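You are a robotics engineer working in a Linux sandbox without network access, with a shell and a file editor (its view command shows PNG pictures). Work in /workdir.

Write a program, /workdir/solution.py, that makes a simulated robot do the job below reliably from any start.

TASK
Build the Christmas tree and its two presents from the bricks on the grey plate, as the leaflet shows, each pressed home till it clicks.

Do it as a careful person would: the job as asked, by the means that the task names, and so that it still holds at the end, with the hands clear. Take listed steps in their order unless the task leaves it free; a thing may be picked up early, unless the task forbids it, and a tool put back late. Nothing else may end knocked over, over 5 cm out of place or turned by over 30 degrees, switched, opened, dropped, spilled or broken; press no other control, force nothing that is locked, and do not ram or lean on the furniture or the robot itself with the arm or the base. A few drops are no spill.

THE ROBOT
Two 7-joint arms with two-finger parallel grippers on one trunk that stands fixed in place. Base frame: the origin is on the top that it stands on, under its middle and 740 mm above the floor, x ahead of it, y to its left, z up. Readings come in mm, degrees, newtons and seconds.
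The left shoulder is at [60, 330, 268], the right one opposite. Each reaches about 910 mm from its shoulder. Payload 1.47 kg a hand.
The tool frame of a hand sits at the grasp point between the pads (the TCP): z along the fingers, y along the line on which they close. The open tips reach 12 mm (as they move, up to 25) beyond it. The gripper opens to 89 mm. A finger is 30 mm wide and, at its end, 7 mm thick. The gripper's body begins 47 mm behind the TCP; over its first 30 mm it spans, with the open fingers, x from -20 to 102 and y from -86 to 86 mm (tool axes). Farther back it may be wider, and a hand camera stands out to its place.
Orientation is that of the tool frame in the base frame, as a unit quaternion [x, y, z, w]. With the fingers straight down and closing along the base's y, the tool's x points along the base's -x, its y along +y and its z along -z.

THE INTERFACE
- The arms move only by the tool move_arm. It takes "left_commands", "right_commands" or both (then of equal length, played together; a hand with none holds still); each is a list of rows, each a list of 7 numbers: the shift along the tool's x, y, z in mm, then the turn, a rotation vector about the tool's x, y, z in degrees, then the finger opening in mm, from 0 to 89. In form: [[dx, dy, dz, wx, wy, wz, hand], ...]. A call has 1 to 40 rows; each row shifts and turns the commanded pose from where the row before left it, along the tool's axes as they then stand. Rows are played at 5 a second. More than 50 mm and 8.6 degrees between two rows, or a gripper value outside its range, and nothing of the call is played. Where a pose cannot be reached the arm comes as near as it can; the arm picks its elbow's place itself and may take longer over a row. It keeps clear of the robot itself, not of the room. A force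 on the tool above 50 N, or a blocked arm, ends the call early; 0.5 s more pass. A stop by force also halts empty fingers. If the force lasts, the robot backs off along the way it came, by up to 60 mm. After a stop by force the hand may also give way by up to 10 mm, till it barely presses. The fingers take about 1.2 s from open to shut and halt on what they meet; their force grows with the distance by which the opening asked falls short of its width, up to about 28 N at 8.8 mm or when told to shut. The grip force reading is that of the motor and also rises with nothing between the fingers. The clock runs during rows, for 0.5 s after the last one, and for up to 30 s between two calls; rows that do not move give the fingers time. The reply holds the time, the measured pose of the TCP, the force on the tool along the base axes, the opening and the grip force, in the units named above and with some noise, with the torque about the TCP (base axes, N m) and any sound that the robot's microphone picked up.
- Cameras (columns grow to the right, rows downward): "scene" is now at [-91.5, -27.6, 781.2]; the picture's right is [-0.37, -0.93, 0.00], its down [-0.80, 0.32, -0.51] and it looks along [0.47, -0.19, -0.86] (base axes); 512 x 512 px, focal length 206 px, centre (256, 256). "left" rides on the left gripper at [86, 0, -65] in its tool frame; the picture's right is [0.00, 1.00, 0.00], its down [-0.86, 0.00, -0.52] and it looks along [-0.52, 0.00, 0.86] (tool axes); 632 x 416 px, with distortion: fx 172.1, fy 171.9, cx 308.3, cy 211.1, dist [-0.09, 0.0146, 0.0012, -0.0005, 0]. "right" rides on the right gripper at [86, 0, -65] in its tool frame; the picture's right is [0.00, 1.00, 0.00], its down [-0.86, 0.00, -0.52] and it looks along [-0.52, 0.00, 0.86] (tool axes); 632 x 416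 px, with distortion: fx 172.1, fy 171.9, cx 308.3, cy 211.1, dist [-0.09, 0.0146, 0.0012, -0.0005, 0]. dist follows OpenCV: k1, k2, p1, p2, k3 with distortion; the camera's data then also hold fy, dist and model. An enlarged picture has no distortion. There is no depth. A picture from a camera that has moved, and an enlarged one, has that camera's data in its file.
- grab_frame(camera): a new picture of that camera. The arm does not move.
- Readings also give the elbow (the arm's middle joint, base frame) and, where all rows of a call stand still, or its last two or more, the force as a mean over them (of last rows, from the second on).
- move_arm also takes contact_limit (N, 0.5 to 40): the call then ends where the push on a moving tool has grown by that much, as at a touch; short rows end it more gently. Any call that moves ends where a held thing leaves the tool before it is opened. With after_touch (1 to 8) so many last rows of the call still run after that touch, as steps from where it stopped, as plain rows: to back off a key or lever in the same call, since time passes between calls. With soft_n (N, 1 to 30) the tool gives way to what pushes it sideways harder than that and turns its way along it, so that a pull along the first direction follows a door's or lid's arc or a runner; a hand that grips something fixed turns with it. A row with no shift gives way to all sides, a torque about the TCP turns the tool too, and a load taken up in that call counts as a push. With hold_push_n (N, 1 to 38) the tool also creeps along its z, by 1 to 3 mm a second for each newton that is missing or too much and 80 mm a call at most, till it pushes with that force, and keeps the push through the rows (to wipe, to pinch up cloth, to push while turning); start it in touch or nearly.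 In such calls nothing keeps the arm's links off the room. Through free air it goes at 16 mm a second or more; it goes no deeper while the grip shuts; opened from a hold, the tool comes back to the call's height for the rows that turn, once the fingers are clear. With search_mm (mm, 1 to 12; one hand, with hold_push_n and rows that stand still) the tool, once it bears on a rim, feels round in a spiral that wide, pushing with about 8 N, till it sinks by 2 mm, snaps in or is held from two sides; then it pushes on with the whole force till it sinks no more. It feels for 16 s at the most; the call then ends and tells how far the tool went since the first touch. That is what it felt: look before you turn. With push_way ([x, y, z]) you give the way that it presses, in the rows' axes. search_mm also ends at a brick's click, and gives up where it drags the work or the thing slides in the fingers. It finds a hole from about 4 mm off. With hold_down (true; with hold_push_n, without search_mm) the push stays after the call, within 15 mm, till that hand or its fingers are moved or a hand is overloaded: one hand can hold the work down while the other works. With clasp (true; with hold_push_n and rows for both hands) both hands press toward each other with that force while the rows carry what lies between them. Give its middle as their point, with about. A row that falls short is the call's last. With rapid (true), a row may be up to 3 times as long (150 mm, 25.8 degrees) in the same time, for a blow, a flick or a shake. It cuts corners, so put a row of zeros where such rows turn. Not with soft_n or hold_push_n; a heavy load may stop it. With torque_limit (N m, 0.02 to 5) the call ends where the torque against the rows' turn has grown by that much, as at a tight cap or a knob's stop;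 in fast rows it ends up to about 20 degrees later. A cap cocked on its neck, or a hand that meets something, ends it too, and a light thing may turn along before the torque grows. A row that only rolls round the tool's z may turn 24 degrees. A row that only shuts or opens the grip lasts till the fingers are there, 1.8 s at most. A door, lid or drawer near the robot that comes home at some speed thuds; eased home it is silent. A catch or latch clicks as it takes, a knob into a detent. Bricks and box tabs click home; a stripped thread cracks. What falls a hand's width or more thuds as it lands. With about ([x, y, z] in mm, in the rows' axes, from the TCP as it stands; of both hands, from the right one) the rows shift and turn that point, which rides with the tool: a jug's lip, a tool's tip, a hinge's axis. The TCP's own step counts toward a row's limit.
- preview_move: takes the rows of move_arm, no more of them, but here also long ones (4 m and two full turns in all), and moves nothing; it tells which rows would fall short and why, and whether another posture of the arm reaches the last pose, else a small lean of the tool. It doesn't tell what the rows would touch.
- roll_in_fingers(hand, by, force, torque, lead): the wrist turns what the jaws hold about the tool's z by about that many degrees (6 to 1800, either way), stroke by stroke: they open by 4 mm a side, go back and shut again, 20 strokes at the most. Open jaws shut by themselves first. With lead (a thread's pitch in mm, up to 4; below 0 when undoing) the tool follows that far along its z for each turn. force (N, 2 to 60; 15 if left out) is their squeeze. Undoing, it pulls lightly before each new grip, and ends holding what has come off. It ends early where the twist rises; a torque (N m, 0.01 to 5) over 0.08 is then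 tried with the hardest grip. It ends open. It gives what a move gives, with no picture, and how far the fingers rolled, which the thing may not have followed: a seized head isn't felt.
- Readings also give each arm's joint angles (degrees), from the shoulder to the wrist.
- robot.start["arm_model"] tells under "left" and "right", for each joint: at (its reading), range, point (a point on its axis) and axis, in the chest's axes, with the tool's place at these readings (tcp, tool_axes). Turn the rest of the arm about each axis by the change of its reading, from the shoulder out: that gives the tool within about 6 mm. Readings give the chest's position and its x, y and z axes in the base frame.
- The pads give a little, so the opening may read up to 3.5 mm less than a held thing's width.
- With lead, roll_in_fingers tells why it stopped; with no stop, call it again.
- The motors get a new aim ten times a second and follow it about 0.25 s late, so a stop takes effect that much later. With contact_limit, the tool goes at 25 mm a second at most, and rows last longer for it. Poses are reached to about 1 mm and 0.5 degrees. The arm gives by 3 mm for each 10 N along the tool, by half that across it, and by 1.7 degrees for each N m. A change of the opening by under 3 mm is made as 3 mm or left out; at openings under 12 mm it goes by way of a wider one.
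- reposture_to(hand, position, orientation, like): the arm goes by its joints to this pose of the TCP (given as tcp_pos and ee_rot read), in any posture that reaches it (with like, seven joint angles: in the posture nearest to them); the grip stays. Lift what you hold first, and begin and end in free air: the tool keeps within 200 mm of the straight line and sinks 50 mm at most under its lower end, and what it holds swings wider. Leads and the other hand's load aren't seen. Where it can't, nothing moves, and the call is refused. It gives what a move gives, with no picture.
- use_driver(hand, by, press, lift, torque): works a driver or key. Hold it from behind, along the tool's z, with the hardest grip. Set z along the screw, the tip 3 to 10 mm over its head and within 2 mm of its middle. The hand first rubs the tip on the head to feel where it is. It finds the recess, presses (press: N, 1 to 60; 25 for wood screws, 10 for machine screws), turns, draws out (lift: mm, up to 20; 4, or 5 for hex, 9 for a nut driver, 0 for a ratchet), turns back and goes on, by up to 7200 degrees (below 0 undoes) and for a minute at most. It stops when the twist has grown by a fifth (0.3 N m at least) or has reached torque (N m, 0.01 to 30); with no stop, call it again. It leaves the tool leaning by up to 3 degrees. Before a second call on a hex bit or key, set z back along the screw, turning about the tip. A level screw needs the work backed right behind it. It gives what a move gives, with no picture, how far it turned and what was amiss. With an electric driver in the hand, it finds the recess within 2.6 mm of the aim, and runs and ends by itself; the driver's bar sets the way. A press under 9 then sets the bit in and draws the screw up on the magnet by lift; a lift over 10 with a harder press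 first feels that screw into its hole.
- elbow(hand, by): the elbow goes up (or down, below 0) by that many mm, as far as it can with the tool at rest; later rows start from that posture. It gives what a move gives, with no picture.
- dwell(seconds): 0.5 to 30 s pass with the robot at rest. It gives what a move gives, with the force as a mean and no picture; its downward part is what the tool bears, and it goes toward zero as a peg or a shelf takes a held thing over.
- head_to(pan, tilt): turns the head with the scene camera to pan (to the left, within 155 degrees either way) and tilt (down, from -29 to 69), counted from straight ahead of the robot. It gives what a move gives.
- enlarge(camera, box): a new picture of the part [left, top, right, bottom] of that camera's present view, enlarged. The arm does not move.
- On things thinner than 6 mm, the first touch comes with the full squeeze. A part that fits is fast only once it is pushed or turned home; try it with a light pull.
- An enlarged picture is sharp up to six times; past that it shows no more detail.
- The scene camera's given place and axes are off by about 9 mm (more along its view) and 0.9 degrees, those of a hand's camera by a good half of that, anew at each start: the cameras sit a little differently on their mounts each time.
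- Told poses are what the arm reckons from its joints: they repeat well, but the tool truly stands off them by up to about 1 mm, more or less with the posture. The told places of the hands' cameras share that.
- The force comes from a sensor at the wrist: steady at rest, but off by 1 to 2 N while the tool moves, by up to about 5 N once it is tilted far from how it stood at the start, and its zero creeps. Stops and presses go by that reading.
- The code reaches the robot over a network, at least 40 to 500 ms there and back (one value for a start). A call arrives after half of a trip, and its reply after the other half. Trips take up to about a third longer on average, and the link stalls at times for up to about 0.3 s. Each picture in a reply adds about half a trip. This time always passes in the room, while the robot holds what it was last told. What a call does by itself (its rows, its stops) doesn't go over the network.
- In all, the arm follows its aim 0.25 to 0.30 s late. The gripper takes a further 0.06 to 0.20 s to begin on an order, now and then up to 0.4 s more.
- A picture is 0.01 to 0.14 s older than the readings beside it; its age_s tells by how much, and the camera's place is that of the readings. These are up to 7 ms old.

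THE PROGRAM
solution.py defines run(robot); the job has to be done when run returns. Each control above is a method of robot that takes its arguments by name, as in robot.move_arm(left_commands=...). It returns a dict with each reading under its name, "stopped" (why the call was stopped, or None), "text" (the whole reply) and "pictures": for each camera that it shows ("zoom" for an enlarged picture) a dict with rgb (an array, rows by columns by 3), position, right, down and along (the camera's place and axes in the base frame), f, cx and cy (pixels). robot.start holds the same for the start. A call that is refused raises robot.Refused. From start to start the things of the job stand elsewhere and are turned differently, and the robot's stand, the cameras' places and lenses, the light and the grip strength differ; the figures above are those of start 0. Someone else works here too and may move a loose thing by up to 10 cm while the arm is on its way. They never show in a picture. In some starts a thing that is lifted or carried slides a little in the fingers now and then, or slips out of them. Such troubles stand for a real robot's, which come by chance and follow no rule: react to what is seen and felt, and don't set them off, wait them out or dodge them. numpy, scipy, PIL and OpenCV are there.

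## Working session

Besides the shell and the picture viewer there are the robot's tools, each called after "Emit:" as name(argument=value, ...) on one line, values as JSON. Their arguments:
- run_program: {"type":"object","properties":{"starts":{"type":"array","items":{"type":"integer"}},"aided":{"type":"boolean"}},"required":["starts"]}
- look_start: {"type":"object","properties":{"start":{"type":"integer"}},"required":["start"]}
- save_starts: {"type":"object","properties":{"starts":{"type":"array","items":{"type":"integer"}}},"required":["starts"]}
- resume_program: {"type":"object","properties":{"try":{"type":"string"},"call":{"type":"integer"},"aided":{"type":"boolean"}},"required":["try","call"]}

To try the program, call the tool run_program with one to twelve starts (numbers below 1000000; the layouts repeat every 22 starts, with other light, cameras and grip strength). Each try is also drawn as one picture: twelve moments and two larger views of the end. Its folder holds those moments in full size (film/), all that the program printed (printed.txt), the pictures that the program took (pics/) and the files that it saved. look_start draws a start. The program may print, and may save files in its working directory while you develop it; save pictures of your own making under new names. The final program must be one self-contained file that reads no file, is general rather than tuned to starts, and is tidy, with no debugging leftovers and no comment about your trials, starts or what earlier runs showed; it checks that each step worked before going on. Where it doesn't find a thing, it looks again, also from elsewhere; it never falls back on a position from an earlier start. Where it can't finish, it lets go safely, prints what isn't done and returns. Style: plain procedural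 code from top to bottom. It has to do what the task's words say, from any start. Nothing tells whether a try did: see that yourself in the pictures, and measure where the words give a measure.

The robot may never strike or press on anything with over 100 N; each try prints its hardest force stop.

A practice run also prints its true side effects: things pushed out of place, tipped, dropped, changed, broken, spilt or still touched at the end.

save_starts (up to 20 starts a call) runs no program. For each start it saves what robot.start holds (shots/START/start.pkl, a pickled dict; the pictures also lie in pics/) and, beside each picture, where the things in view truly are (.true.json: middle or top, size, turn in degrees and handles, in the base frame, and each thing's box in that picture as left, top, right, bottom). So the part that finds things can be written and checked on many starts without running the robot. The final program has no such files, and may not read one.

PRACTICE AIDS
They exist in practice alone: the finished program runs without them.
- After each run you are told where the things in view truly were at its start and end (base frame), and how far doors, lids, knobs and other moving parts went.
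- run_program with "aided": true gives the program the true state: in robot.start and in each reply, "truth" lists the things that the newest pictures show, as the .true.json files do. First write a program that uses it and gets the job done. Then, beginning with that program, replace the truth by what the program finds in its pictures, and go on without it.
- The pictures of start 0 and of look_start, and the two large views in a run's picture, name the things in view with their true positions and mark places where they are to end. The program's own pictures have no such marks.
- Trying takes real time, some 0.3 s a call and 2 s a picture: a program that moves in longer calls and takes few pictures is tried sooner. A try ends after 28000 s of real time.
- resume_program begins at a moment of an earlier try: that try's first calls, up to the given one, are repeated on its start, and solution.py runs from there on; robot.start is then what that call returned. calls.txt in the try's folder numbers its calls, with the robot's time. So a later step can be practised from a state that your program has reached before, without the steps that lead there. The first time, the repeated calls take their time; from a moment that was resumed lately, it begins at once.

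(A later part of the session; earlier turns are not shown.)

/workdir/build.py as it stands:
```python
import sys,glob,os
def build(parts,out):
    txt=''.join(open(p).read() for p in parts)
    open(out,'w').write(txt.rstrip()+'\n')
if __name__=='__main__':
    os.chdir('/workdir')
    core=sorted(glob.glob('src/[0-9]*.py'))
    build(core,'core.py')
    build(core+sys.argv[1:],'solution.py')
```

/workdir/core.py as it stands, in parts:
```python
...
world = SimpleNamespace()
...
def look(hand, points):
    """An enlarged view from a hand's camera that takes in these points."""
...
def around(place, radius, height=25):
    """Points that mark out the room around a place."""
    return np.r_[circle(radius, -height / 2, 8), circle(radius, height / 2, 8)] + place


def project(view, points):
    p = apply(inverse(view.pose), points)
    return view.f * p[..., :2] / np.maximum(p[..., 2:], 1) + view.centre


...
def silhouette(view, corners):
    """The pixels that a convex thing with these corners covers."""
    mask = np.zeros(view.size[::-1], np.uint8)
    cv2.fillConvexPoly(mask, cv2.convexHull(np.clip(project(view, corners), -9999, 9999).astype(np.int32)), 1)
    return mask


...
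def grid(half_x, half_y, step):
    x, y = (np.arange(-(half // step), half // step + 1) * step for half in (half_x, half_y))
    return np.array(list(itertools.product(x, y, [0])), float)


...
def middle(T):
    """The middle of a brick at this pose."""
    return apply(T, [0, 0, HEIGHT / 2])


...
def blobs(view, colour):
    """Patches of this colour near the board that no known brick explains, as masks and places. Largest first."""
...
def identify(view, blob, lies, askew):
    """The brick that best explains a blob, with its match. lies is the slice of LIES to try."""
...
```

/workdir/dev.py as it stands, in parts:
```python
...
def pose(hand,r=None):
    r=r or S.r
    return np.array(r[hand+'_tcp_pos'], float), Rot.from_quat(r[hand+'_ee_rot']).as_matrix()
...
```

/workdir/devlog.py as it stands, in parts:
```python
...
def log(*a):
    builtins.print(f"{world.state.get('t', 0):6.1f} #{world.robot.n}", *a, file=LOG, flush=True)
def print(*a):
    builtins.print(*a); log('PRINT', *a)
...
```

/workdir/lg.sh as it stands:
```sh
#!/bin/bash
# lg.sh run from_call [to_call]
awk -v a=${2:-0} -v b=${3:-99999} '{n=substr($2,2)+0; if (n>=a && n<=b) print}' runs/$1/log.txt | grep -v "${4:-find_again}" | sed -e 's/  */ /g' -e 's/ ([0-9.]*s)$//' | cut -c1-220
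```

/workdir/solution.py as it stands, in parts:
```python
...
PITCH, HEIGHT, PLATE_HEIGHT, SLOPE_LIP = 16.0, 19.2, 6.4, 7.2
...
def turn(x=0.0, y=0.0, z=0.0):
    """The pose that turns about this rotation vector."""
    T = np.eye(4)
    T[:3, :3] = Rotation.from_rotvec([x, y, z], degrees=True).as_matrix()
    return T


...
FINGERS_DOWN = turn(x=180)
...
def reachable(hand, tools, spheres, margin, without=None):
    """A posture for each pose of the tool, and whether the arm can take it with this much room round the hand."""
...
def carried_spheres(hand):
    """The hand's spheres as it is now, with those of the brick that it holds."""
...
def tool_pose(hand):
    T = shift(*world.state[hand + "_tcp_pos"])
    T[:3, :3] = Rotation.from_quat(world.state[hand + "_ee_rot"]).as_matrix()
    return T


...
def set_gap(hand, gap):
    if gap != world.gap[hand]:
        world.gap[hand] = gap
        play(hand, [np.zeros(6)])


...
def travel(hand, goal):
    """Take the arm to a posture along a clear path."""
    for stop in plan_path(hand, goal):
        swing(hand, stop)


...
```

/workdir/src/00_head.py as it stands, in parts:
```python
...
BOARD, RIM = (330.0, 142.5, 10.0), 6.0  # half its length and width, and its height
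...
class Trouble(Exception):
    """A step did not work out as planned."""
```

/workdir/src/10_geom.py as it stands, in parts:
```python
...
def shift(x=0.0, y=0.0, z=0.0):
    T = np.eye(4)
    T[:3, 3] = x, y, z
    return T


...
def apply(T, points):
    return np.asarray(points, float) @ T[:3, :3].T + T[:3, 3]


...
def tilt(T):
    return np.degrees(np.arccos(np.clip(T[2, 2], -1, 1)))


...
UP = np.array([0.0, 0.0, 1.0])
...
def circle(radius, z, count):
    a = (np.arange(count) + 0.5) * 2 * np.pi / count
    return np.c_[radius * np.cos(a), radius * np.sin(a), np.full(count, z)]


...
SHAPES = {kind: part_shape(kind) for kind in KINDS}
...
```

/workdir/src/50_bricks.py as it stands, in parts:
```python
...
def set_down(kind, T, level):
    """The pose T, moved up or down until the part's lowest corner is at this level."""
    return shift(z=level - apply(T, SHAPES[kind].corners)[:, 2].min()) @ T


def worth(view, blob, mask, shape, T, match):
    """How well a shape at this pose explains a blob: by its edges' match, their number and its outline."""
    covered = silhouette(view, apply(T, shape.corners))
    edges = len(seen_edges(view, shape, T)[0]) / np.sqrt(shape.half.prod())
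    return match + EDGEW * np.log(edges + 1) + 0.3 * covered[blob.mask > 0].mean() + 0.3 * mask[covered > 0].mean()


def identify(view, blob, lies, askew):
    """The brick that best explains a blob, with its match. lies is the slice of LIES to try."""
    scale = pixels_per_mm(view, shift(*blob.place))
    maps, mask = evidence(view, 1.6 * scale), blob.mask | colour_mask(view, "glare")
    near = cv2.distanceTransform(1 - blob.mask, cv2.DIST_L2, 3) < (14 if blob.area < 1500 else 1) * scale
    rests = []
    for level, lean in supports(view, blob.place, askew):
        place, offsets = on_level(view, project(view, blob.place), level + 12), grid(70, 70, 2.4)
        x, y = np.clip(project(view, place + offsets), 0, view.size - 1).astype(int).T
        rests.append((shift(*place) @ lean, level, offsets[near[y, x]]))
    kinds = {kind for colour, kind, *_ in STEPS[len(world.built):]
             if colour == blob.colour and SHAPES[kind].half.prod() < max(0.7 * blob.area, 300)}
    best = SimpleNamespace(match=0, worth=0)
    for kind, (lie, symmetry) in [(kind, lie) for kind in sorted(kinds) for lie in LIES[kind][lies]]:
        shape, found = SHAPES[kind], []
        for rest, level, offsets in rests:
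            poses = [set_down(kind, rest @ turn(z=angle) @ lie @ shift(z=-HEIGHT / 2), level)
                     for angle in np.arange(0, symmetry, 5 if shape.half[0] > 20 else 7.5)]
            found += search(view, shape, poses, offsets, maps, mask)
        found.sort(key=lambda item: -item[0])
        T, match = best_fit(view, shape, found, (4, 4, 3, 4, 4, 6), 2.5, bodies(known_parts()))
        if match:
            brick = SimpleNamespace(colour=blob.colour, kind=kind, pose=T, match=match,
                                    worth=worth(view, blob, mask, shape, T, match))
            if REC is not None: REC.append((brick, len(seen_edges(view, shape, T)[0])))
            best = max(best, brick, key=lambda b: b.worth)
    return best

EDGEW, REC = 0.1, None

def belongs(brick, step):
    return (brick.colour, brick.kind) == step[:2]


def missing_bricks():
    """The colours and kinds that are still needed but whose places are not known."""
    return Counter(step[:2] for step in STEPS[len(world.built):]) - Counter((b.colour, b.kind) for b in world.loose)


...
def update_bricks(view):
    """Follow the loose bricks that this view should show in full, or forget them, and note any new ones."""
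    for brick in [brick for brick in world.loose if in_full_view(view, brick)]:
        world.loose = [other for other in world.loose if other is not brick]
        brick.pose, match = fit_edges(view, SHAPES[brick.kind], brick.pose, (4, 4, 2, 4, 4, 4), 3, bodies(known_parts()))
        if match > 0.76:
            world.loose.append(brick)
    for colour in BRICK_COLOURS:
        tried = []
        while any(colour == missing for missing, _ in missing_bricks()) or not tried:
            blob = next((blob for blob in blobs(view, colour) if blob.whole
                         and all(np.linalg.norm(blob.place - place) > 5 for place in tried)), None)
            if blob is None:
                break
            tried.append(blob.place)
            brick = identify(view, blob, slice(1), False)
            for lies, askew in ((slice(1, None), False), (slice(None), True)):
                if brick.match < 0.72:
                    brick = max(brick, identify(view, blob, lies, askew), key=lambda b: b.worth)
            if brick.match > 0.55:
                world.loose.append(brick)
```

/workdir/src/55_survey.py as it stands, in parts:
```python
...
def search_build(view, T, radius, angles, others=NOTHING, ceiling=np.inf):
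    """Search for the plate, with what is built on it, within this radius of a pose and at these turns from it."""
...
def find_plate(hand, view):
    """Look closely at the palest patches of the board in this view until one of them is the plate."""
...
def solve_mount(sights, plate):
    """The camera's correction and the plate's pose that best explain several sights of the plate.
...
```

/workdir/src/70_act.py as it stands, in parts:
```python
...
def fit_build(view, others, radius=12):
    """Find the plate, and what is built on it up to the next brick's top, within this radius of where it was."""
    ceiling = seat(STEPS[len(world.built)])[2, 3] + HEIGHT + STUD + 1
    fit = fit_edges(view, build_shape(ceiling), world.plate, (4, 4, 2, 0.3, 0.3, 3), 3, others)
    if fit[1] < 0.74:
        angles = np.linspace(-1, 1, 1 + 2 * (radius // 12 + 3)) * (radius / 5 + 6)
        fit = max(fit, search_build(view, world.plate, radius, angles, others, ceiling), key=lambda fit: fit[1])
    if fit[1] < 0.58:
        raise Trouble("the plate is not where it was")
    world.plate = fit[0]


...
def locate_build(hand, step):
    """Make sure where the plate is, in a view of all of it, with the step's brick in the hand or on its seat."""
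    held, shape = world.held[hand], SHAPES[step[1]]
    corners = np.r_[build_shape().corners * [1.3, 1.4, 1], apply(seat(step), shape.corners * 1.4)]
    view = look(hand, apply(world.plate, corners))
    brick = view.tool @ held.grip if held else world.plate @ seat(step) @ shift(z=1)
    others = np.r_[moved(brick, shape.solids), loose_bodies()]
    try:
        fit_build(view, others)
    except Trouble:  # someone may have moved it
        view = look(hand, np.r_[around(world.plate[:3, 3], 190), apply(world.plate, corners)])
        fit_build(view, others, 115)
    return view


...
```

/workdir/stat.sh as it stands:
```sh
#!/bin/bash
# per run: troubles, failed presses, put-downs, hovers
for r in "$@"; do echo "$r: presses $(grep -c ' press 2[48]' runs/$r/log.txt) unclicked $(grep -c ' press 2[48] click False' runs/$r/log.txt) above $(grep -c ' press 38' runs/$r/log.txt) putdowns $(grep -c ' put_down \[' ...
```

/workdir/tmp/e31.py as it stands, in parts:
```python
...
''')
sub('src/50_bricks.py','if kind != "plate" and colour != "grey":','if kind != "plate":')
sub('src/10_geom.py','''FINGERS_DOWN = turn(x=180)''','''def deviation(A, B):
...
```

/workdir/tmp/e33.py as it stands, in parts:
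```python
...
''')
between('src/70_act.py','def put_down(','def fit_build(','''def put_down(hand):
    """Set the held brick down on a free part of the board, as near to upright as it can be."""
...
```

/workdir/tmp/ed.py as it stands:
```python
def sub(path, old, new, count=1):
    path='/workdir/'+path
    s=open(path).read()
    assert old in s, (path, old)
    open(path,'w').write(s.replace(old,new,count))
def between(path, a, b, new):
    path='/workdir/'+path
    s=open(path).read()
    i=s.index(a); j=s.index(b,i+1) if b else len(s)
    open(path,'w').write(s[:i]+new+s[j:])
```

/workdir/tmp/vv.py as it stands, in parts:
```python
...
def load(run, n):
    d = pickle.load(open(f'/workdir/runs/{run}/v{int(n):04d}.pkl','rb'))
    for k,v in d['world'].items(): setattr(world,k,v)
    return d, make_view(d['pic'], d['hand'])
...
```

```bash
cd /workdir; tail -n 40 tmp/e1a.txt tmp/e1b.txt
```

```text
==> tmp/e1a.txt <==
0.3 1.1 6.4 028_start40 237
0.3 1.9 3.2 028_start40 238
2.8 14.8 26.3 028_start40 239
1.0 4.5 15.8 028_start40 240
0.8 3.8 23.8 028_start40 241
0.9 3.7 22.1 028_start40 242
0.1 0.3 1.9 028_start40 244
0.6 2.2 12.6 028_start40 245
0.5 1.9 11.7 028_start40 248
0.8 3.7 21.1 028_start40 253
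0.2 0.6 3.0 028_start40 259
2.5 13.1 22.6 028_start40 262
028_start40 265 no blob yellow round brick
0.9 3.7 18.8 028_start40 268
0.9 4.3 23.8 028_start40 272
0.1 0.4 2.0 028_start40 274
0.8 3.3 19.8 028_start40 277
0.3 1.0 5.8 028_start37 225
0.2 0.8 4.3 028_start37 226
0.1 0.5 3.0 028_start37 227
1.8 8.1 55.9 028_start37 228
0.8 3.3 18.6 028_start37 229
0.6 2.6 13.4 028_start37 230
0.8 4.0 6.8 028_start37 231
0.3 1.2 2.1 028_start37 235
0.1 0.2 1.1 028_start37 238
0.1 0.4 1.8 028_start37 240
0.4 1.4 7.9 028_start37 244
2.1 11.6 70.9 028_start37 248
2.7 13.2 19.1 028_start37 253

==> tmp/e1b.txt <==
0.3 1.1 6.0 028_start16 230
0.1 0.2 1.0 028_start16 231
0.9 3.9 24.3 028_start16 232
0.8 3.2 17.5 028_start16 233
0.5 2.1 11.3 028_start16 234
2.5 13.6 23.8 028_start16 235
0.1 0.4 2.3 028_start16 236
0.1 0.6 3.7 028_start16 272
1.0 4.3 25.1 028_start16 275
0.1 0.4 2.2 028_start16 278
2.1 9.0 49.6 028_start16 280
0.8 3.7 23.1 028_start16 284
1.1 4.6 26.7 028_start16 288
0.3 1.2 6.5 028_start5 242
0.3 1.3 7.9 028_start5 243
0.2 0.6 2.1 028_start5 244
1.1 4.9 32.3 028_start5 245
1.8 9.9 16.1 028_start5 246
0.8 3.6 22.5 028_start5 247
0.6 2.4 12.5 028_start5 248
0.1 0.3 1.8 028_start5 249
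1.3 5.7 19.4 028_start5 253
0.3 1.1 5.3 028_start5 256
1.9 8.0 50.0 028_start5 258
1.1 4.6 27.0 028_start5 261
0.1 0.4 2.1 028_start5 264
```

```bash
cd /workdir; cat > tmp/e3.py <<'E'
import sys,glob,time; sys.path.insert(0,'/workdir/tmp')
from vv import *
np.set_printoptions(precision=1, suppress=True, linewidth=220)
D=pickle.load(open('tmp/e2a.pkl','rb'))+pickle.load(open('tmp/e2b.pkl','rb'))
def ok(b,e):
    return b.kind==e['kind'] and np.linalg.norm(apply(b.pose,[0,0,11.65])-e['t']['centre'])<8 and abs(tilt(b.pose)-e['t']['tilt'])<10
def w(c,k,norm):
    b,n=c; h=np.sqrt(SHAPES[b.kind].half.prod())
    return b.worth-0.1*np.log(n/h+1)+k*np.log(n/h**norm+1)
for thr in (0.72,0.8,0.85,2):
  for norm in (0,1):
    for k in (0,0.1,0.2,0.3):
        good=0; bad=[]
        for e in D:
            best=None
            for s in e['stages']:
                if best is None or best[0].match<thr:
                    c=s+([best] if best else [])
                    if c: best=max(c,key=lambda c:w(c,k,norm))
            if best and ok(best[0],e): good+=1
            else: bad.append(e['run'][9:]+':'+str(e['n']))
        print(thr,norm,k,good,len(D),bad)
for e in D:
    c=sorted(sum(e['stages'],[]),key=lambda c:-w(c,0.1,1))
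    if c and not ok(c[0][0],e):
        print(e['run'],e['n'],e['kind'],e['t']['centre'],e['t']['tilt'],e['whole'])
        for x in c[:3]+[x for x in c[3:] if ok(x[0],e)][:1]: print('    ',ok(x[0],e),x[0].kind,apply(x[0].pose,[0,0,11.65]),round(tilt(x[0].pose)),round(x[0].match,2),round(x[0].worth,2),x[1])
E
python3 tmp/e3.py
```

```text
0.72 0 0 47 55 ['37:228', '37:235', '37:248', '16:275', '16:280', '16:284', '5:253', '5:258']
0.72 0 0.1 47 55 ['37:228', '37:235', '37:248', '16:275', '16:280', '16:284', '5:253', '5:258']
0.72 0 0.2 47 55 ['37:228', '37:235', '37:248', '16:275', '16:280', '16:284', '5:253', '5:258']
0.72 0 0.3 47 55 ['37:228', '37:235', '37:248', '16:275', '16:280', '16:284', '5:253', '5:258']
0.72 1 0 47 55 ['37:228', '37:235', '37:248', '16:275', '16:280', '16:284', '5:253', '5:258']
0.72 1 0.1 47 55 ['37:228', '37:235', '37:248', '16:275', '16:280', '16:284', '5:253', '5:258']
0.72 1 0.2 47 55 ['37:228', '37:235', '37:248', '16:275', '16:280', '16:284', '5:253', '5:258']
0.72 1 0.3 46 55 ['37:228', '37:235', '37:248', '16:275', '16:280', '16:284', '5:253', '5:258', '5:261']
0.8 0 0 49 55 ['37:235', '16:275', '16:284', '5:245', '5:253', '5:258']
0.8 0 0.1 49 55 ['37:235', '16:275', '16:284', '5:245', '5:253', '5:258']
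0.8 0 0.2 48 55 ['37:235', '37:248', '16:275', '16:284', '5:245', '5:253', '5:258']
0.8 0 0.3 48 55 ['37:235', '37:248', '16:275', '16:284', '5:245', '5:253', '5:258']
0.8 1 0 49 55 ['37:235', '16:275', '16:284', '5:245', '5:253', '5:258']
0.8 1 0.1 49 55 ['37:235', '16:275', '16:284', '5:245', '5:253', '5:258']
0.8 1 0.2 49 55 ['37:235', '16:275', '16:284', '5:245', '5:253', '5:258']
0.8 1 0.3 47 55 ['37:235', '37:248', '16:275', '16:284', '5:245', '5:253', '5:258', '5:261']
0.85 0 0 49 55 ['37:235', '16:275', '16:284', '5:245', '5:253', '5:258']
0.85 0 0.1 48 55 ['37:235', '16:275', '16:284', '5:245', '5:247', '5:253', '5:258']
0.85 0 0.2 47 55 ['37:235', '37:248', '16:275', '16:284', '5:245', '5:247', '5:253', '5:258']
0.85 0 0.3 47 55 ['37:235', '37:248', '16:275', '16:284', '5:245', '5:247', '5:253', '5:258']
0.85 1 0 49 55 ['37:235', '16:275', '16:284', '5:245', '5:253', '5:258']
0.85 1 0.1 49 55 ['37:235', '16:275', '16:284', '5:245', '5:253', '5:258']
0.85 1 0.2 49 55 ['37:235', '16:275', '16:284', '5:245', '5:253', '5:258']
0.85 1 0.3 46 55 ['37:235', '37:248', '16:275', '16:284', '5:245', '5:247', '5:253', '5:258', '5:261']
2 0 0 50 55 ['37:235', '16:275', '5:245', '5:253', '5:258']
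2 0 0.1 49 55 ['37:235', '16:275', '5:245', '5:247', '5:253', '5:258']
2 0 0.2 48 55 ['37:235', '37:248', '16:275', '5:245', '5:247', '5:253', '5:258']
2 0 0.3 47 55 ['37:235', '37:248', '16:275', '16:280', '5:245', '5:247', '5:253', '5:258']
2 1 0 50 55 ['37:235', '16:275', '5:245', '5:253', '5:258']
2 1 0.1 50 55 ['37:235', '16:275', '5:245', '5:253', '5:258']
2 1 0.2 50 55 ['37:235', '16:275', '5:245', '5:253', '5:258']
2 1 0.3 47 55 ['37:235', '37:248', '16:275', '5:245', '5:247', '5:253', '5:258', '5:261']
028_start37 235 2x2 [300.0, 237.0, 26.0] 90 True
     False 2x2 [286.3 473.2  11.4] 5 0.79 1.56 212
     False 2x2 [287.  461.5  12.5] 175 0.76 1.55 239
     False 2x2 [294.7 391.9  15.3] 15 0.48 1.26 236
028_start16 275 slope [524.0, 171.0, 24.0] 105 True
     False 2x2 [523.4 171.9  23.1] 105 0.91 1.76 210
     False 2x2 [523.4 171.9  23. ] 105 0.91 1.76 210
     True slope [523.5 171.9  23.2] 105 0.86 1.7 204
     True slope [523.5 171.9  23.2] 105 0.84 1.66 198
028_start5 245 slope [228.0, -227.0, 16.0] 140 True
     False 2x6 [ 275.4 -201.9   32.8] 116 0.84 1.56 407
     False 2x4 [ 291.1 -200.    33.2] 116 0.84 1.51 303
     False 2x2 [ 303.9 -198.    32. ] 115 0.79 1.4 201
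     True slope [ 227.8 -229.1   17.6] 140 0.75 1.4 204
028_start5 253 slope [551.0, -179.0, 33.0] 75 True
     False 2x2 [ 549.  -180.9   26.7] 79 0.81 1.66 224
     True slope [ 552.1 -179.5   31.4] 79 0.82 1.61 208
     True slope [ 548.8 -181.    26.3] 79 0.79 1.57 211
     True slope [ 551.1 -178.6   31.4] 73 0.59 1.38 142
028_start5 258 slope [228.0, -227.0, 16.0] 140 False
     False slope [ 246.3 -206.5   23.3] 144 0.79 1.42 213
     False slope [ 272.3 -277.7   21.6] 1 0.82 1.4 175
     False 2x6 [ 275.  -190.8   36.6] 109 0.52 1.3 299
```

```bash
cd /workdir; ./lg.sh 025_start29 345 420 | head -50; cat > tmp/e4.py <<'E'
import sys,glob,time; sys.path.insert(0,'/workdir/tmp')
from vv import *
import core
np.set_printoptions(precision=1, suppress=True, linewidth=220)
for n in sys.argv[2:]:
    d,view=load(sys.argv[1],n)
    world.loose=[b for b in world.loose if b.colour!='red']
    b=blobs(view,'red')[0]
    for lies,askew in ((slice(1),False),(slice(1,None),False)):
        core.REC=[]; identify(view,b,lies,askew)
        for x,k in core.REC: print(n,x.kind,middle(x.pose),x.pose[:3,2],round(x.match,2),round(x.worth,2),k)
E
python3 tmp/e4.py 025_start29 357
```

```text
 460.5 #346 search_build [ 481.2 -204.1 7.7 -0.6 0.5] 0.87
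 463.5 #348 search_build [ 480.2 -203.9 9.9 -0.8 0.2] 0.76
 468.5 #351 search_build [ 483.7 -203.6 9.8 -0.8 0.2] 0.74
 473.0 #353 search_build [ 483.2 -204.6 10. -0.7 1.5] 0.76
 473.0 #353 calibrate left [-2.19 -1.16 -2.79 -0.02 0.44 0.11] [ 483.2 -204.2 10. -0.7 0.4]
 478.7 #357 identify red [ 508. -339. 20.] 1284 None False -> 2x2 [ 505.9 -336.5 4.6 40.6 14.8] 0.28
 478.7 #357 identify red [ 508. -339. 20.] 1284 1 False -> 2x2 [ 497.9 -328.8 25.6 35.3 90.1] 0.80
 478.7 #357 plan_pick None
 478.7 #357 plan_pick None
 478.7 #357 build_step TROUBLE no hand can take it
 478.7 #357 PRINT Trouble with the red 2x2 brick: no hand can take it.
 505.9 #366 search_build [ 483.9 -204. 9.9 -1. 0.4] 0.77
 505.9 #368 identify red [ 505. -336. 20.] 896 None False -> 2x2 [ 504.1 -337.8 10.4 35.2 0.6] 0.29
 505.9 #368 identify red [ 505. -336. 20.] 896 1 False -> 2x2 [ 508.4 -344.1 29.3 -145. 90. ] 0.87
 505.9 #370 identify blue [ 669. -339. 20.] 1406 None False -> 2x2 [ 668.7 -338.5 9.9 25.4 0.4] 0.91
 505.9 #370 survey 2 missing {}
 505.9 #370 plan_pick left red 2x2 [ 508.4 -344.1 29.3 -145. 90. ] grip [ 2.43 0.93 37.48 27.44 27.44 86.93] gap 54 cost 44.4 q [ 69. 46. -11. 88. -98. 19. 122.]
 535.0 #376 identify red [ 508. -339. 20.] 1288 None False -> 2x2 [ 510.4 -340.6 -4.8 37.3 8.1] 0.35
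 535.0 #376 identify red [ 508. -339. 20.] 1288 1 False -> 2x2 [ 498.2 -328.8 25.4 35.3 89.9] 0.81
 535.0 #376 plan_pick None
 535.0 #376 plan_pick None
 535.0 #376 build_step TROUBLE no hand can take it
 535.0 #376 PRINT Trouble with the red 2x2 brick: no hand can take it.
 561.0 #385 search_build [ 484.1 -204.4 10.3 -1. 0.3] 0.77
 561.0 #387 identify red [ 505. -336. 20.] 892 None False -> 2x2 [ 504.3 -338.1 9.9 35.8 0.4] 0.26
 561.0 #387 identify red [ 505. -336. 20.] 892 1 False -> 2x2 [ 508.6 -344.5 29.8 -144.8 90.1] 0.89
 561.0 #389 identify blue [ 669. -339. 20.] 1403 None False -> 2x2 [ 669. -338.9 10.4 25.4 0.4] 0.90
 561.0 #389 survey 2 missing {}
 561.0 #389 plan_pick left red 2x2 [ 508.6 -344.5 29.8 -144.8 90.1] grip [ 2.45 0.93 37.46 27.5 27.5 86.92] gap 54 cost 44.4 q [ 69. 46. -11. 88. -98. 19. 122.]
 590.2 #395 identify red [ 507. -339. 20.] 1270 None False -> 2x2 [ 508.5 -340.2 -3.9 37.3 8.5] 0.32
 590.2 #395 identify red [ 507. -339. 20.] 1270 1 False -> 2x2 [ 497.7 -328.8 25.1 35.3 90. ] 0.80
 590.2 #395 plan_pick None
 590.2 #395 plan_pick None
 590.2 #395 build_step TROUBLE no hand can take it
 590.2 #395 PRINT Trouble with the red 2x2 brick: no hand can take it.
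 615.1 #404 search_build [ 483.9 -204.8 10. -1. 0.3] 0.78
 615.1 #406 identify red [ 504. -336. 20.] 890 None False -> 2x2 [ 504.1 -338.6 9.9 35.5 0.3] 0.26
 615.1 #406 identify red [ 504. -336. 20.] 890 1 False -> 2x2 [ 508.4 -344.9 29.3 -144.7 90. ] 0.87
 615.1 #408 identify blue [ 669. -339. 20.] 1407 None False -> 2x2 [ 668.7 -339.3 9.9 25.4 0.4] 0.91
 615.1 #408 survey 2 missing {}
 615.1 #408 plan_pick left red 2x2 [ 508.4 -344.9 29.3 -144.7 90. ] grip [ 2.42 0.93 37.48 27.42 27.42 86.94] gap 54 cost 44.4 q [ 69. 46. -11. 88. -98. 18. 122.]
 643.6 #414 identify red [ 507. -339. 20.] 1272 None False -> 2x2 [ 503.8 -337.1 9.3 39.2 2.7] 0.28
 643.6 #414 identify red [ 507. -339. 20.] 1272 1 False -> 2x2 [ 497.7 -328.8 25.3 35.3 90. ] 0.80
 643.6 #414 plan_pick None
 643.6 #414 plan_pick None
 643.6 #414 build_step TROUBLE no hand can take it
 643.6 #414 PRINT Trouble with the red 2x2 brick: no hand can take it.
357 2x2 [ 506.3 -338.9   13.8] [ 0.  -0.3  1. ] 0.28 1.08 182
357 2x2 [ 505.8 -340.6   16.4] [-0.   0.1 -1. ] 0.31 1.1 206
357 2x2 [ 503.5 -336.7   25.5] [-0.6  0.8 -0. ] 0.74 1.59 196
```

```bash
cd /workdir; cat runs/02[45]*/log.txt | grep " identify " | grep "None False" | awk '{print $(NF-1)}' | sort | uniq -c | awk '{printf "%s:%s ",$2,$1}'; echo; cat > tmp/p.py <<'E'
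import sys; sys.path.insert(0,'/workdir/tmp')
from ed import *
between('src/50_bricks.py','def worth(','def identify(','')
between('src/50_bricks.py','''        if match:
            brick = SimpleNamespace(colour=blob''','def belongs(','''        if match:
            covered = silhouette(view, apply(T, shape.corners))
            worth = (match + 0.3 * covered[blob.mask > 0].mean() + 0.3 * mask[covered > 0].mean()
                     + 0.08 * ((blob.colour, kind) in missing_bricks()))
            if worth > best.worth:
                best = SimpleNamespace(colour=blob.colour, kind=kind, pose=T, match=match, worth=worth)
    return best


''')
sub('src/50_bricks.py','''            for lies, askew in ((slice(1, None), False), (slice(None), True)):
                if brick.match < 0.72:''','''            for lies, askew, enough in ((slice(1, None), False, 0.8), (slice(None), True, 0.76)):
                if brick.match < enough:''')
sub('src/50_bricks.py','''    rests = []
''','''    beds = []
''')
sub('src/50_bricks.py','rests.append(','beds.append(')
sub('src/50_bricks.py','for rest, level, offsets in rests:','for bed, level, offsets in beds:')
sub('src/50_bricks.py','set_down(kind, rest @','set_down(kind, bed @')
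E
python3 tmp/p.py; python3 build.py devlog.py; sed -n 60,100p src/50_bricks.py
```

```text
0.24:1 0.26:2 0.28:2 0.29:1 0.32:1 0.35:1 0.40:1 0.52:1 0.69:1 0.71:1 0.73:1 0.76:1 0.77:3 0.78:2 0.79:1 0.80:4 0.81:3 0.82:4 0.83:8 0.84:10 0.85:11 0.86:20 0.87:16 0.88:22 0.89:34 0.90:56 0.91:45 0.92:35 0.93:21 0.94:18 0.95:15 0.96:2 0.97:1 
        options += [(0, turn(*np.cross(angle * UP, outward))) for angle in (12, 22, 33)]
    return options


def set_down(kind, T, level):
    """The pose T, moved up or down until the part's lowest corner is at this level."""
    return shift(z=level - apply(T, SHAPES[kind].corners)[:, 2].min()) @ T


def identify(view, blob, lies, askew):
    """The brick that best explains a blob, with its match. lies is the slice of LIES to try."""
    scale = pixels_per_mm(view, shift(*blob.place))
    maps, mask = evidence(view, 1.6 * scale), blob.mask | colour_mask(view, "glare")
    near = cv2.distanceTransform(1 - blob.mask, cv2.DIST_L2, 3) < (14 if blob.area < 1500 else 1) * scale
    beds = []
    for level, lean in supports(view, blob.place, askew):
        place, offsets = on_level(view, project(view, blob.place), level + 12), grid(70, 70, 2.4)
        x, y = np.clip(project(view, place + offsets), 0, view.size - 1).astype(int).T
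        beds.append((shift(*place) @ lean, level, offsets[near[y, x]]))
    kinds = {kind for colour, kind, *_ in STEPS[len(world.built):]
             if colour == blob.colour and SHAPES[kind].half.prod() < max(0.7 * blob.area, 300)}
    best = SimpleNamespace(match=0, worth=0)
    for kind, (lie, symmetry) in [(kind, lie) for kind in sorted(kinds) for lie in LIES[kind][lies]]:
        shape, found = SHAPES[kind], []
        for bed, level, offsets in beds:
            poses = [set_down(kind, bed @ turn(z=angle) @ lie @ shift(z=-HEIGHT / 2), level)
                     for angle in np.arange(0, symmetry, 5 if shape.half[0] > 20 else 7.5)]
            found += search(view, shape, poses, offsets, maps, mask)
        found.sort(key=lambda item: -item[0])
        T, match = best_fit(view, shape, found, (4, 4, 3, 4, 4, 6), 2.5, bodies(known_parts()))
        if match:
            covered = silhouette(view, apply(T, shape.corners))
            worth = (match + 0.3 * covered[blob.mask > 0].mean() + 0.3 * mask[covered > 0].mean()
                     + 0.08 * ((blob.colour, kind) in missing_bricks()))
            if worth > best.worth:
                best = SimpleNamespace(colour=blob.colour, kind=kind, pose=T, match=match, worth=worth)
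    return best


def belongs(brick, step):
    return (brick.colour, brick.kind) == step[:2]
```

Emit:
run_program(starts=[29,37,40])

```text
start 29: the program ran to its end; ended at 483 s after 387 calls; force stops 0; side effects: none; picture: runs/030_start29/film.png
truly, at the start (base frame, mm): grey base plate middle [482.0, -206.0, 15.0], turned 0.0 degrees; red two-by-four brick middle [217.0, -332.0, 22.0], turned -178.0 degrees; green two-by-six brick middle [649.0, -271.0, 22.0], turned 1.0 degrees; orange two-by-two brick middle [333.0, -135.0, 22.0], turned 176.0 degrees; green two-by-two sloped brick middle [369.0, -223.0, 22.0], turned 152.0 degrees; green two-by-two sloped brick middle [265.0, -133.0, 22.0], turned -178.0 degrees; green two-by-four brick middle [750.0, -346.0, 22.0], turned 164.0 degrees; green two-by-two sloped brick middle [615.0, -198.0, 22.0], turned -3.0 degrees; green two-by-two sloped brick middle [613.0, -131.0, 22.0], turned -178.0 degrees; green two-by-two brick middle [171.0, -207.0, 22.0], turned 87.0 degrees; yellow round brick middle [121.0, -161.0, 12.0], turned 178.0 degrees; blue two-by-two brick middle [669.0, -339.0, 22.0], turned -64.0 degrees; red two-by-two brick middle [306.0, -267.0, 22.0], turned 93.0 degrees; brick tree leaflet middle [379.0, 119.0, 133.0], turned -8.0 degrees; brick board middle [480.0, -205.0, 5.0], turned 0.0 degrees
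truly, at the end (base frame, mm): grey base plate middle [482.0, -206.0, 15.0], turned 0.0 degrees; red two-by-four brick middle [482.0, -190.0, 28.0], turned -180.0 degrees; green two-by-six brick middle [482.0, -190.0, 47.0], turned 0.0 degrees; orange two-by-two brick middle [482.0, -190.0, 67.0], turned 180.0 degrees; green two-by-two sloped brick middle [514.0, -190.0, 67.0], turned 0.0 degrees; green two-by-two sloped brick middle [466.0, -190.0, 105.0], turned -180.0 degrees; green two-by-four brick middle [482.0, -190.0, 86.0], turned 180.0 degrees; green two-by-two sloped brick middle [450.0, -190.0, 67.0], turned 180.0 degrees; green two-by-two sloped brick middle [498.0, -190.0, 105.0], turned 0.0 degrees; green two-by-two brick middle [482.0, -190.0, 124.0], turned 0.0 degrees; yellow round brick middle [482.0, -190.0, 143.0], turned 180.0 degrees; blue two-by-two brick middle [434.0, -238.0, 28.0], turned -90.0 degrees; red two-by-two brick middle [530.0, -238.0, 28.0], turned 90.0 degrees
Trouble with the red 2x2 brick: the fingers did not close on the brick.

start 37: the program ran to its end; ended at 463 s after 360 calls; force stops 0; side effects: none; picture: runs/030_start37/film.png
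truly, at the start (base frame, mm): grey base plate middle [518.0, 206.0, 15.0], turned 180.0 degrees; red two-by-four brick middle [864.0, 151.0, 17.0], turned 93.0 degrees; green two-by-six brick middle [351.0, 271.0, 22.0], turned -179.0 degrees; orange two-by-two brick middle [667.0, 135.0, 22.0], turned -4.0 degrees; green two-by-two sloped brick middle [662.0, 281.0, 22.0], turned -68.0 degrees; green two-by-two sloped brick middle [723.0, 169.0, 22.0], turned 174.0 degrees; green two-by-four brick middle [300.0, 202.0, 22.0], turned 178.0 degrees; green two-by-two sloped brick middle [385.0, 198.0, 22.0], turned 177.0 degrees; green two-by-two sloped brick middle [387.0, 131.0, 22.0], turned 2.0 degrees; green two-by-two brick middle [897.0, 253.0, 12.0], turned 40.0 degrees; yellow round brick middle [768.0, 245.0, 22.0], turned -23.0 degrees; blue two-by-two brick middle [319.0, 358.0, 19.0], turned 13.0 degrees; red two-by-two brick middle [620.0, 214.0, 22.0], turned 150.0 degrees; brick tree leaflet middle [558.0, -104.0, 133.0], turned -171.0 degrees; brick board middle [520.0, 205.0, 5.0], turned -180.0 degrees
truly, at the end (base frame, mm): grey base plate middle [518.0, 207.0, 15.0], turned 179.0 degrees; red two-by-four brick middle [517.0, 191.0, 28.0], turned -1.0 degrees; green two-by-six brick middle [517.0, 191.0, 47.0], turned 179.0 degrees; orange two-by-two brick middle [518.0, 191.0, 67.0], turned -1.0 degrees; green two-by-two sloped brick middle [502.0, 191.0, 105.0], turned 179.0 degrees; green two-by-two sloped brick middle [534.0, 190.0, 105.0], turned -1.0 degrees; green two-by-four brick middle [518.0, 191.0, 86.0], turned 179.0 degrees; green two-by-two sloped brick middle [486.0, 191.0, 67.0], turned 179.0 degrees; green two-by-two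 sloped brick middle [550.0, 190.0, 67.0], turned -1.0 degrees; green two-by-two brick middle [518.0, 191.0, 124.0], turned 89.0 degrees; yellow round brick middle [518.0, 191.0, 143.0], turned -1.0 degrees; blue two-by-two brick middle [566.0, 238.0, 28.0], turned -1.0 degrees; red two-by-two brick middle [470.0, 239.0, 28.0], turned 179.0 degrees

start 40: the program ran to its end; ended at 453 s after 379 calls; force stops 0; side effects: none; picture: runs/030_start40/film.png
truly, at the start (base frame, mm): grey base plate middle [482.0, -206.0, 15.0], turned 0.0 degrees; red two-by-four brick middle [156.0, -128.0, 22.0], turned 94.0 degrees; green two-by-six brick middle [688.0, -326.0, 22.0], turned -10.0 degrees; orange two-by-two brick middle [315.0, -325.0, 22.0], turned -102.0 degrees; green two-by-two sloped brick middle [328.0, -213.0, 22.0], turned -64.0 degrees; green two-by-two sloped brick middle [265.0, -133.0, 22.0], turned -178.0 degrees; green two-by-four brick middle [699.0, -202.0, 22.0], turned -2.0 degrees; green two-by-two sloped brick middle [615.0, -198.0, 22.0], turned -3.0 degrees; green two-by-two sloped brick middle [613.0, -131.0, 22.0], turned -178.0 degrees; green two-by-two brick middle [131.0, -231.0, 17.0], turned -52.0 degrees; yellow round brick middle [190.0, -275.0, 22.0], turned 73.0 degrees; blue two-by-two brick middle [773.0, -278.0, 22.0], turned -158.0 degrees; red two-by-two brick middle [270.0, -236.0, 22.0], turned -79.0 degrees; brick tree leaflet middle [538.0, 107.0, 133.0], turned 7.0 degrees; brick board middle [480.0, -205.0, 5.0], turned 0.0 degrees
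truly, at the end (base frame, mm): grey base plate middle [486.0, -206.0, 15.0], turned -1.0 degrees; red two-by-four brick middle [486.0, -190.0, 28.0], turned -1.0 degrees; green two-by-six brick middle [486.0, -190.0, 47.0], turned -1.0 degrees; orange two-by-two brick middle [486.0, -190.0, 67.0], turned -91.0 degrees; green two-by-two sloped brick middle [502.0, -190.0, 105.0], turned -1.0 degrees; green two-by-two sloped brick middle [470.0, -190.0, 105.0], turned 179.0 degrees; green two-by-four brick middle [486.0, -190.0, 86.0], turned -1.0 degrees; green two-by-two sloped brick middle [518.0, -191.0, 66.0], turned -1.0 degrees; green two-by-two sloped brick middle [454.0, -190.0, 67.0], turned 179.0 degrees; green two-by-two brick middle [486.0, -190.0, 124.0], turned -1.0 degrees; yellow round brick middle [486.0, -190.0, 143.0], turned -1.0 degrees; blue two-by-two brick middle [438.0, -237.0, 28.0], turned 179.0 degrees; red two-by-two brick middle [534.0, -239.0, 28.0], turned 179.0 degrees
Trouble with the green slope brick: the fingers did not close on the brick.
While looking around: the plate was not found.
```

```bash
cd /workdir; ./stat.sh 030_start29 030_start37 030_start40; n=$(grep "did not close" runs/030_start40/log.txt | head -1 | awk '{print substr($2,2)}'); ./lg.sh 030_start40 $((n-8)) $((n+40)) xxx
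```

```text
030_start29: presses 12 unclicked 0 above 0 putdowns 3 hover 0 calib 1 done 12 end 478.2
 403.2 #323 PRINT Trouble with the red 2x2 brick: the fingers did not close on the brick.
030_start37: presses 12 unclicked 0 above 0 putdowns 2 hover 0 calib 1 done 12 end 458.4
030_start40: presses 12 unclicked 0 above 0 putdowns 2 hover 0 calib 1 done 12 end 448.4
 237.9 #205 PRINT Trouble with the green slope brick: the fingers did not close on the brick.
 244.2 #215 PRINT While looking around: the plate was not found.
 230.6 #199 locate_build [ 484.5 -205.2 10.1 -1.3 0.2] 0.85
 230.6 #199 height_over_seat 0.16760951929378726 [0.79, 0.79]
 230.6 #199 build_step DONE ('green', 'slope')
 230.6 #199 plan_pick lim 1 right green slope [ 266.2 -130.4 10.5 -178.1 0.4] grip [ 3. 0. 32.65 0. -0. 180. ] gap 47 cost 1.0 q [ 44. -25. 0. 164. 0. 41. 42.]
 233.6 #202 plan_pick lim 1 right green slope [ 265. -132.6 10.2 -178. 0.1] grip [ 3. -0. 32.65 0. -0. 180. ] gap 47 cost 1.0 q [ 44. -25. 0. 164. 0. 41. 42.]
 237.9 #205 build_step TROUBLE the fingers did not close on the brick
 237.9 #205 PRINT Trouble with the green slope brick: the fingers did not close on the brick.
 244.2 #210 find_again board [ 479.8 -204.1 0. -0.4 0. ] 0.97
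 244.2 #211 find_again leaflet [540.5 108.8 0. 6.1 0. ] 0.99
 244.2 #212 search_build [ 187.7 -190.2 4.9 -110. 2.4] 0.10
 244.2 #213 search_build [ 483.8 -221.5 10.2 -1.4 0.1] 0.45
 244.2 #214 search_build [ 129.8 -257.8 12.4 172. 0.9] 0.21
 244.2 #215 search_build [ 104. -336.4 9.9 -174.8 0.9] 0.28
 244.2 #215 PRINT While looking around: the plate was not found.
 254.9 #217 find_again board [ 480.3 -205.5 0. -0.4 0. ] 0.98
 254.9 #218 find_again leaflet [540.6 103.3 0. 6.8 0. ] 0.93
 254.9 #219 search_build [ 485.1 -207. 10.7 -1.2 0.2] 0.75
 254.9 #221 identify red [ 271. -235. 20.] 1289 None False -> 2x2 [ 271.8 -236.4 12.6 10. 1.5] 0.93
 254.9 #221 identify yellow [ 199. -277. 20.] 330 None False -> round [ 191.2 -274.3 10.5 72.4 0.2] 0.88
 254.9 #222 identify green [ 311. -100. 20.] 1446 None False -> slope [ 310.7 -100.5 10.4 -173.2 0.7] 0.87
 254.9 #223 identify green [ 135. -232. 20.] 1334 None False -> 2x2 [ 134.8 -229.4 4.4 38.9 14.7] 0.94
 254.9 #225 identify blue [ 775. -281. 20.] 2097 None False -> 2x2 [ 773.6 -281.1 10.6 21.8 0.5] 0.87
 254.9 #225 survey 5 missing {}
 254.9 #225 plan_pick lim 1 right green slope [ 310.7 -100.5 10.4 -173.2 0.7] grip [ 3. 0. 32.65 -0. -0. 180. ] gap 47 cost 1.0 q [ 42. -14. 0. 154. 1. 39. 35.]
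 265.4 #228 plan_pick lim 1 right green slope [ 309. -99.7 10.3 -173.6 0.1] grip [ 3. -0. 32.65 0. 0. -180. ] gap 47 cost 1.0 q [ 43. -13. -0. 154. -0. 39. 37.]
 271.6 #233 look_at_held [ 3.03 -0.29 33.47 -0.3 -0.04 -179.76] 0.91 gap 31.7
 274.8 #236 locate_build [ 484.1 -205.3 10.2 -1.4 0.2] 0.83
 274.8 #237 sight off [ 0.09 1.02 36.34 -0.12 0.41 0.02] m [0.88, 0.87] grip [ 2.99 -0.32 33.38 -0.09 -0.04 -179.69] plate [ 484.1 -205.5 9.9 -1.4 0.2]
 276.9 #239 sight off [ 1.8 0.46 35.22 -0.31 -0.08 0.02] m [0.9, 0.84] grip [ 2.99 -0.32 33.37 -0.06 -0.04 -179.71] plate [ 484.3 -205.4 9.8 -1.3 0.1]
 278.8 #241 sight off [ 1.77 0.22 6.84 -0.06 0.2 0.04] m [0.87, 0.87] grip [ 3.16 -0.34 33.23 -0.14 -0.04 -179.71] plate [ 484. -205.5 9.7 -1.4 0.2]
 281.9 #243 touch_down True [-0.33 -0.24 4.05 -0.06 0.2 0.04]
 284.1 #245 move_arm {'hold_push_n': 14.399999999999999} stopped: None heard: click {} [[-0.4, -0.7, 13.2]]
```

```bash
cd /workdir; python3 tmp/vv.py -o 030_start40 210 213 212 219
```

```text
(no output)
```

View /workdir/tmp/a.png

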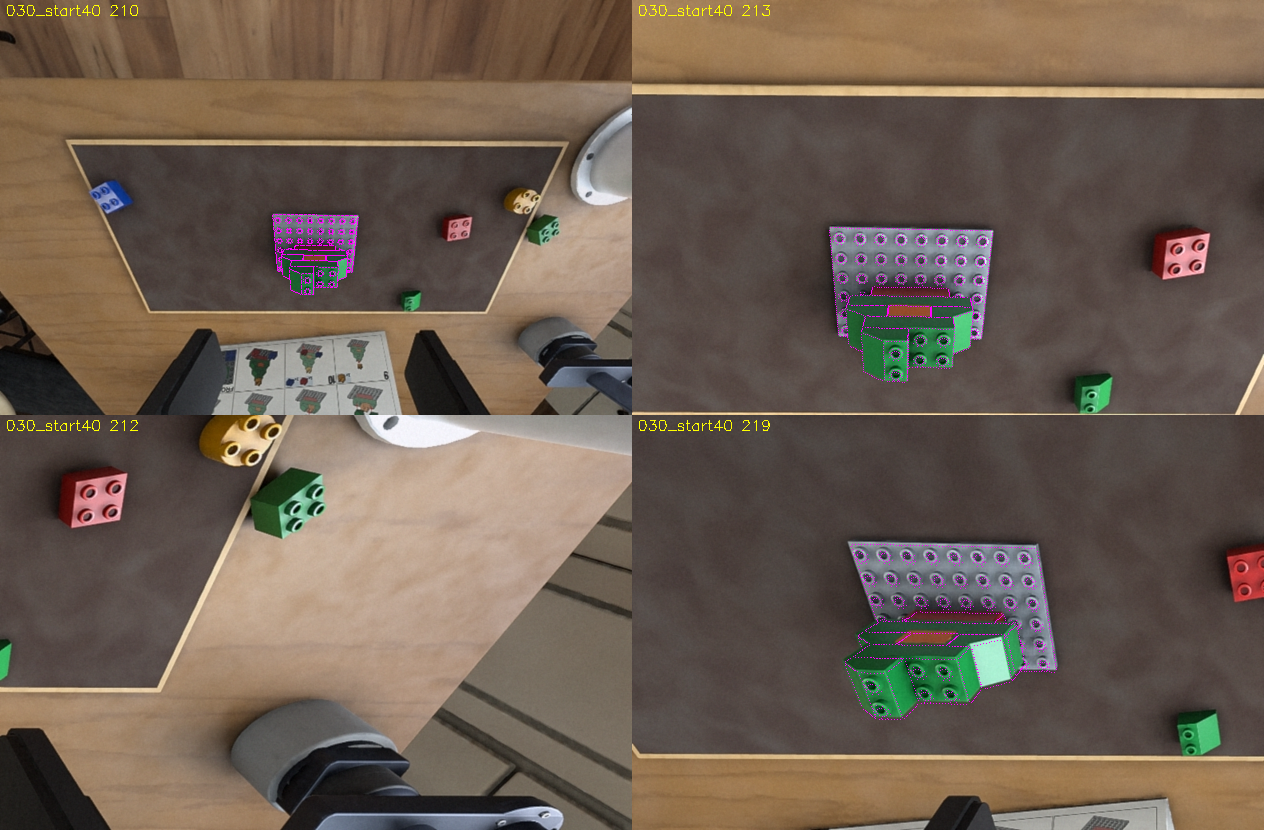

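```bash
cd /workdir; cat > tmp/p.py <<'E'
import sys; sys.path.insert(0,'/workdir/tmp')
from ed import *
between('src/55_survey.py','def find_plate(','def solve_mount(','''def find_plate(hand, view):
    """Look closely at where the plate should be, and then at the palest patches of the board in this view."""
    places = apply(world.board, grid(BOARD[0] - 40, BOARD[1] - 40, 8) + BOARD[2] * UP)
    pixels = project(view, places[:, None] + np.r_[circle(20, 8, 8), circle(42, 8, 16)])
    x, y = np.clip(pixels, 0, view.size - 1).astype(int).transpose(2, 0, 1)
    paleness = np.maximum(2 * view.smooth.min(2) - view.smooth.max(2), 0)[y, x].mean(1)
    place = np.r_[world.plate[:2, 3], BOARD[2]]
    for _ in range(5):
        T, match = search_build(look(hand, around(place + 50 * UP, 130, 110)), shift(*place), 65,
                                range(0, 360 if world.built else 180, 3))
        if match > 0.6:
            return T
        paleness[np.linalg.norm(places - place, axis=1) < 40] = -1
        place = places[paleness.argmax()]
    raise Trouble("the plate was not found")


''')
E
python3 tmp/p.py; python3 build.py devlog.py; for r in runs/02[3458]_* runs/030*; do grep -A1 "find_again leaflet" $r/log.txt | grep search_build | awk '{print $(NF-1)}'; done | sort | uniq -c | awk '{printf "%s:%s ",$2,$1}'
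```

```text
0.10:1 0.13:3 0.17:2 0.18:1 0.21:1 0.27:1 0.35:1 0.43:1 0.66:3 0.67:2 0.71:1 0.72:2 0.73:3 0.74:1 0.75:1 0.77:6 0.78:4 0.79:3 0.80:2 0.81:3 0.82:2 0.83:7 0.84:16 0.85:14 0.86:10 0.87:3 0.88:2 
```

```bash
cd /workdir; cat > tmp/p.py <<'E'
import sys; sys.path.insert(0,'/workdir/tmp')
from ed import *
sub('src/70_act.py','''    if fit[1] < 0.74:
        angles =''','''    if fit[1] < 0.74 or radius > PITCH:  # one stud off, it would look much the same
        angles =''')
sub('src/70_act.py','''    try:
        fit_build(view, others)
    except''','''    try:
        fit_build(view, others, 20)
    except''')
E
python3 tmp/p.py
cat > stress.py <<'E'
# ---- development only: lose bricks on the way so that they lie anyhow
RNG = None; TOSSED = set()
_hover = hover
def hover(hand, step, target):
    global RNG
    if RNG is None: RNG = np.random.default_rng(int(abs(world.leaflet[0, 3]) * 100))
    if step in TOSSED or RNG.uniform() > SHARE:
        TOSSED.add(step)
        return _hover(hand, step, target)
    TOSSED.add(step)
    held = world.held[hand]
    for _ in range(300):
        spot = apply(world.board, [RNG.uniform(-240, 240), RNG.uniform(-80, 70), RNG.uniform(60, 170)])
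        tool = shift(*spot) @ turn(z=RNG.uniform(0, 360)) @ FINGERS_DOWN @ turn(y=RNG.uniform(-60, 60)) @ turn(x=RNG.uniform(-50, 50))
        if not 35 < tilt(tool @ FINGERS_DOWN) < 65: continue
        q, fine = reachable(hand, tool, carried_spheres(hand), 25)
        if fine[0] and abs(q[0, 4]) < 80:
            travel(hand, q[0]); break
    set_gap(hand, 70); world.held[hand] = None
    log('TOSSED', held.colour, held.kind, tool_pose(hand)[:3, 3])
    raise Trouble('tossed')
SHARE = 0.5
E
python3 build.py devlog.py stress.py; python3 -c "
import ast;ast.parse(open('solution.py').read())"; tail -5 devlog.py
```

```text
trace('hover', lambda r, *a: None if r else 'NOT AS EXPECTED')
trace('build_step', lambda r, s: f'DONE {s[:2]}')
_run = run
def run(robot):
    _run(Proxy(robot))
```

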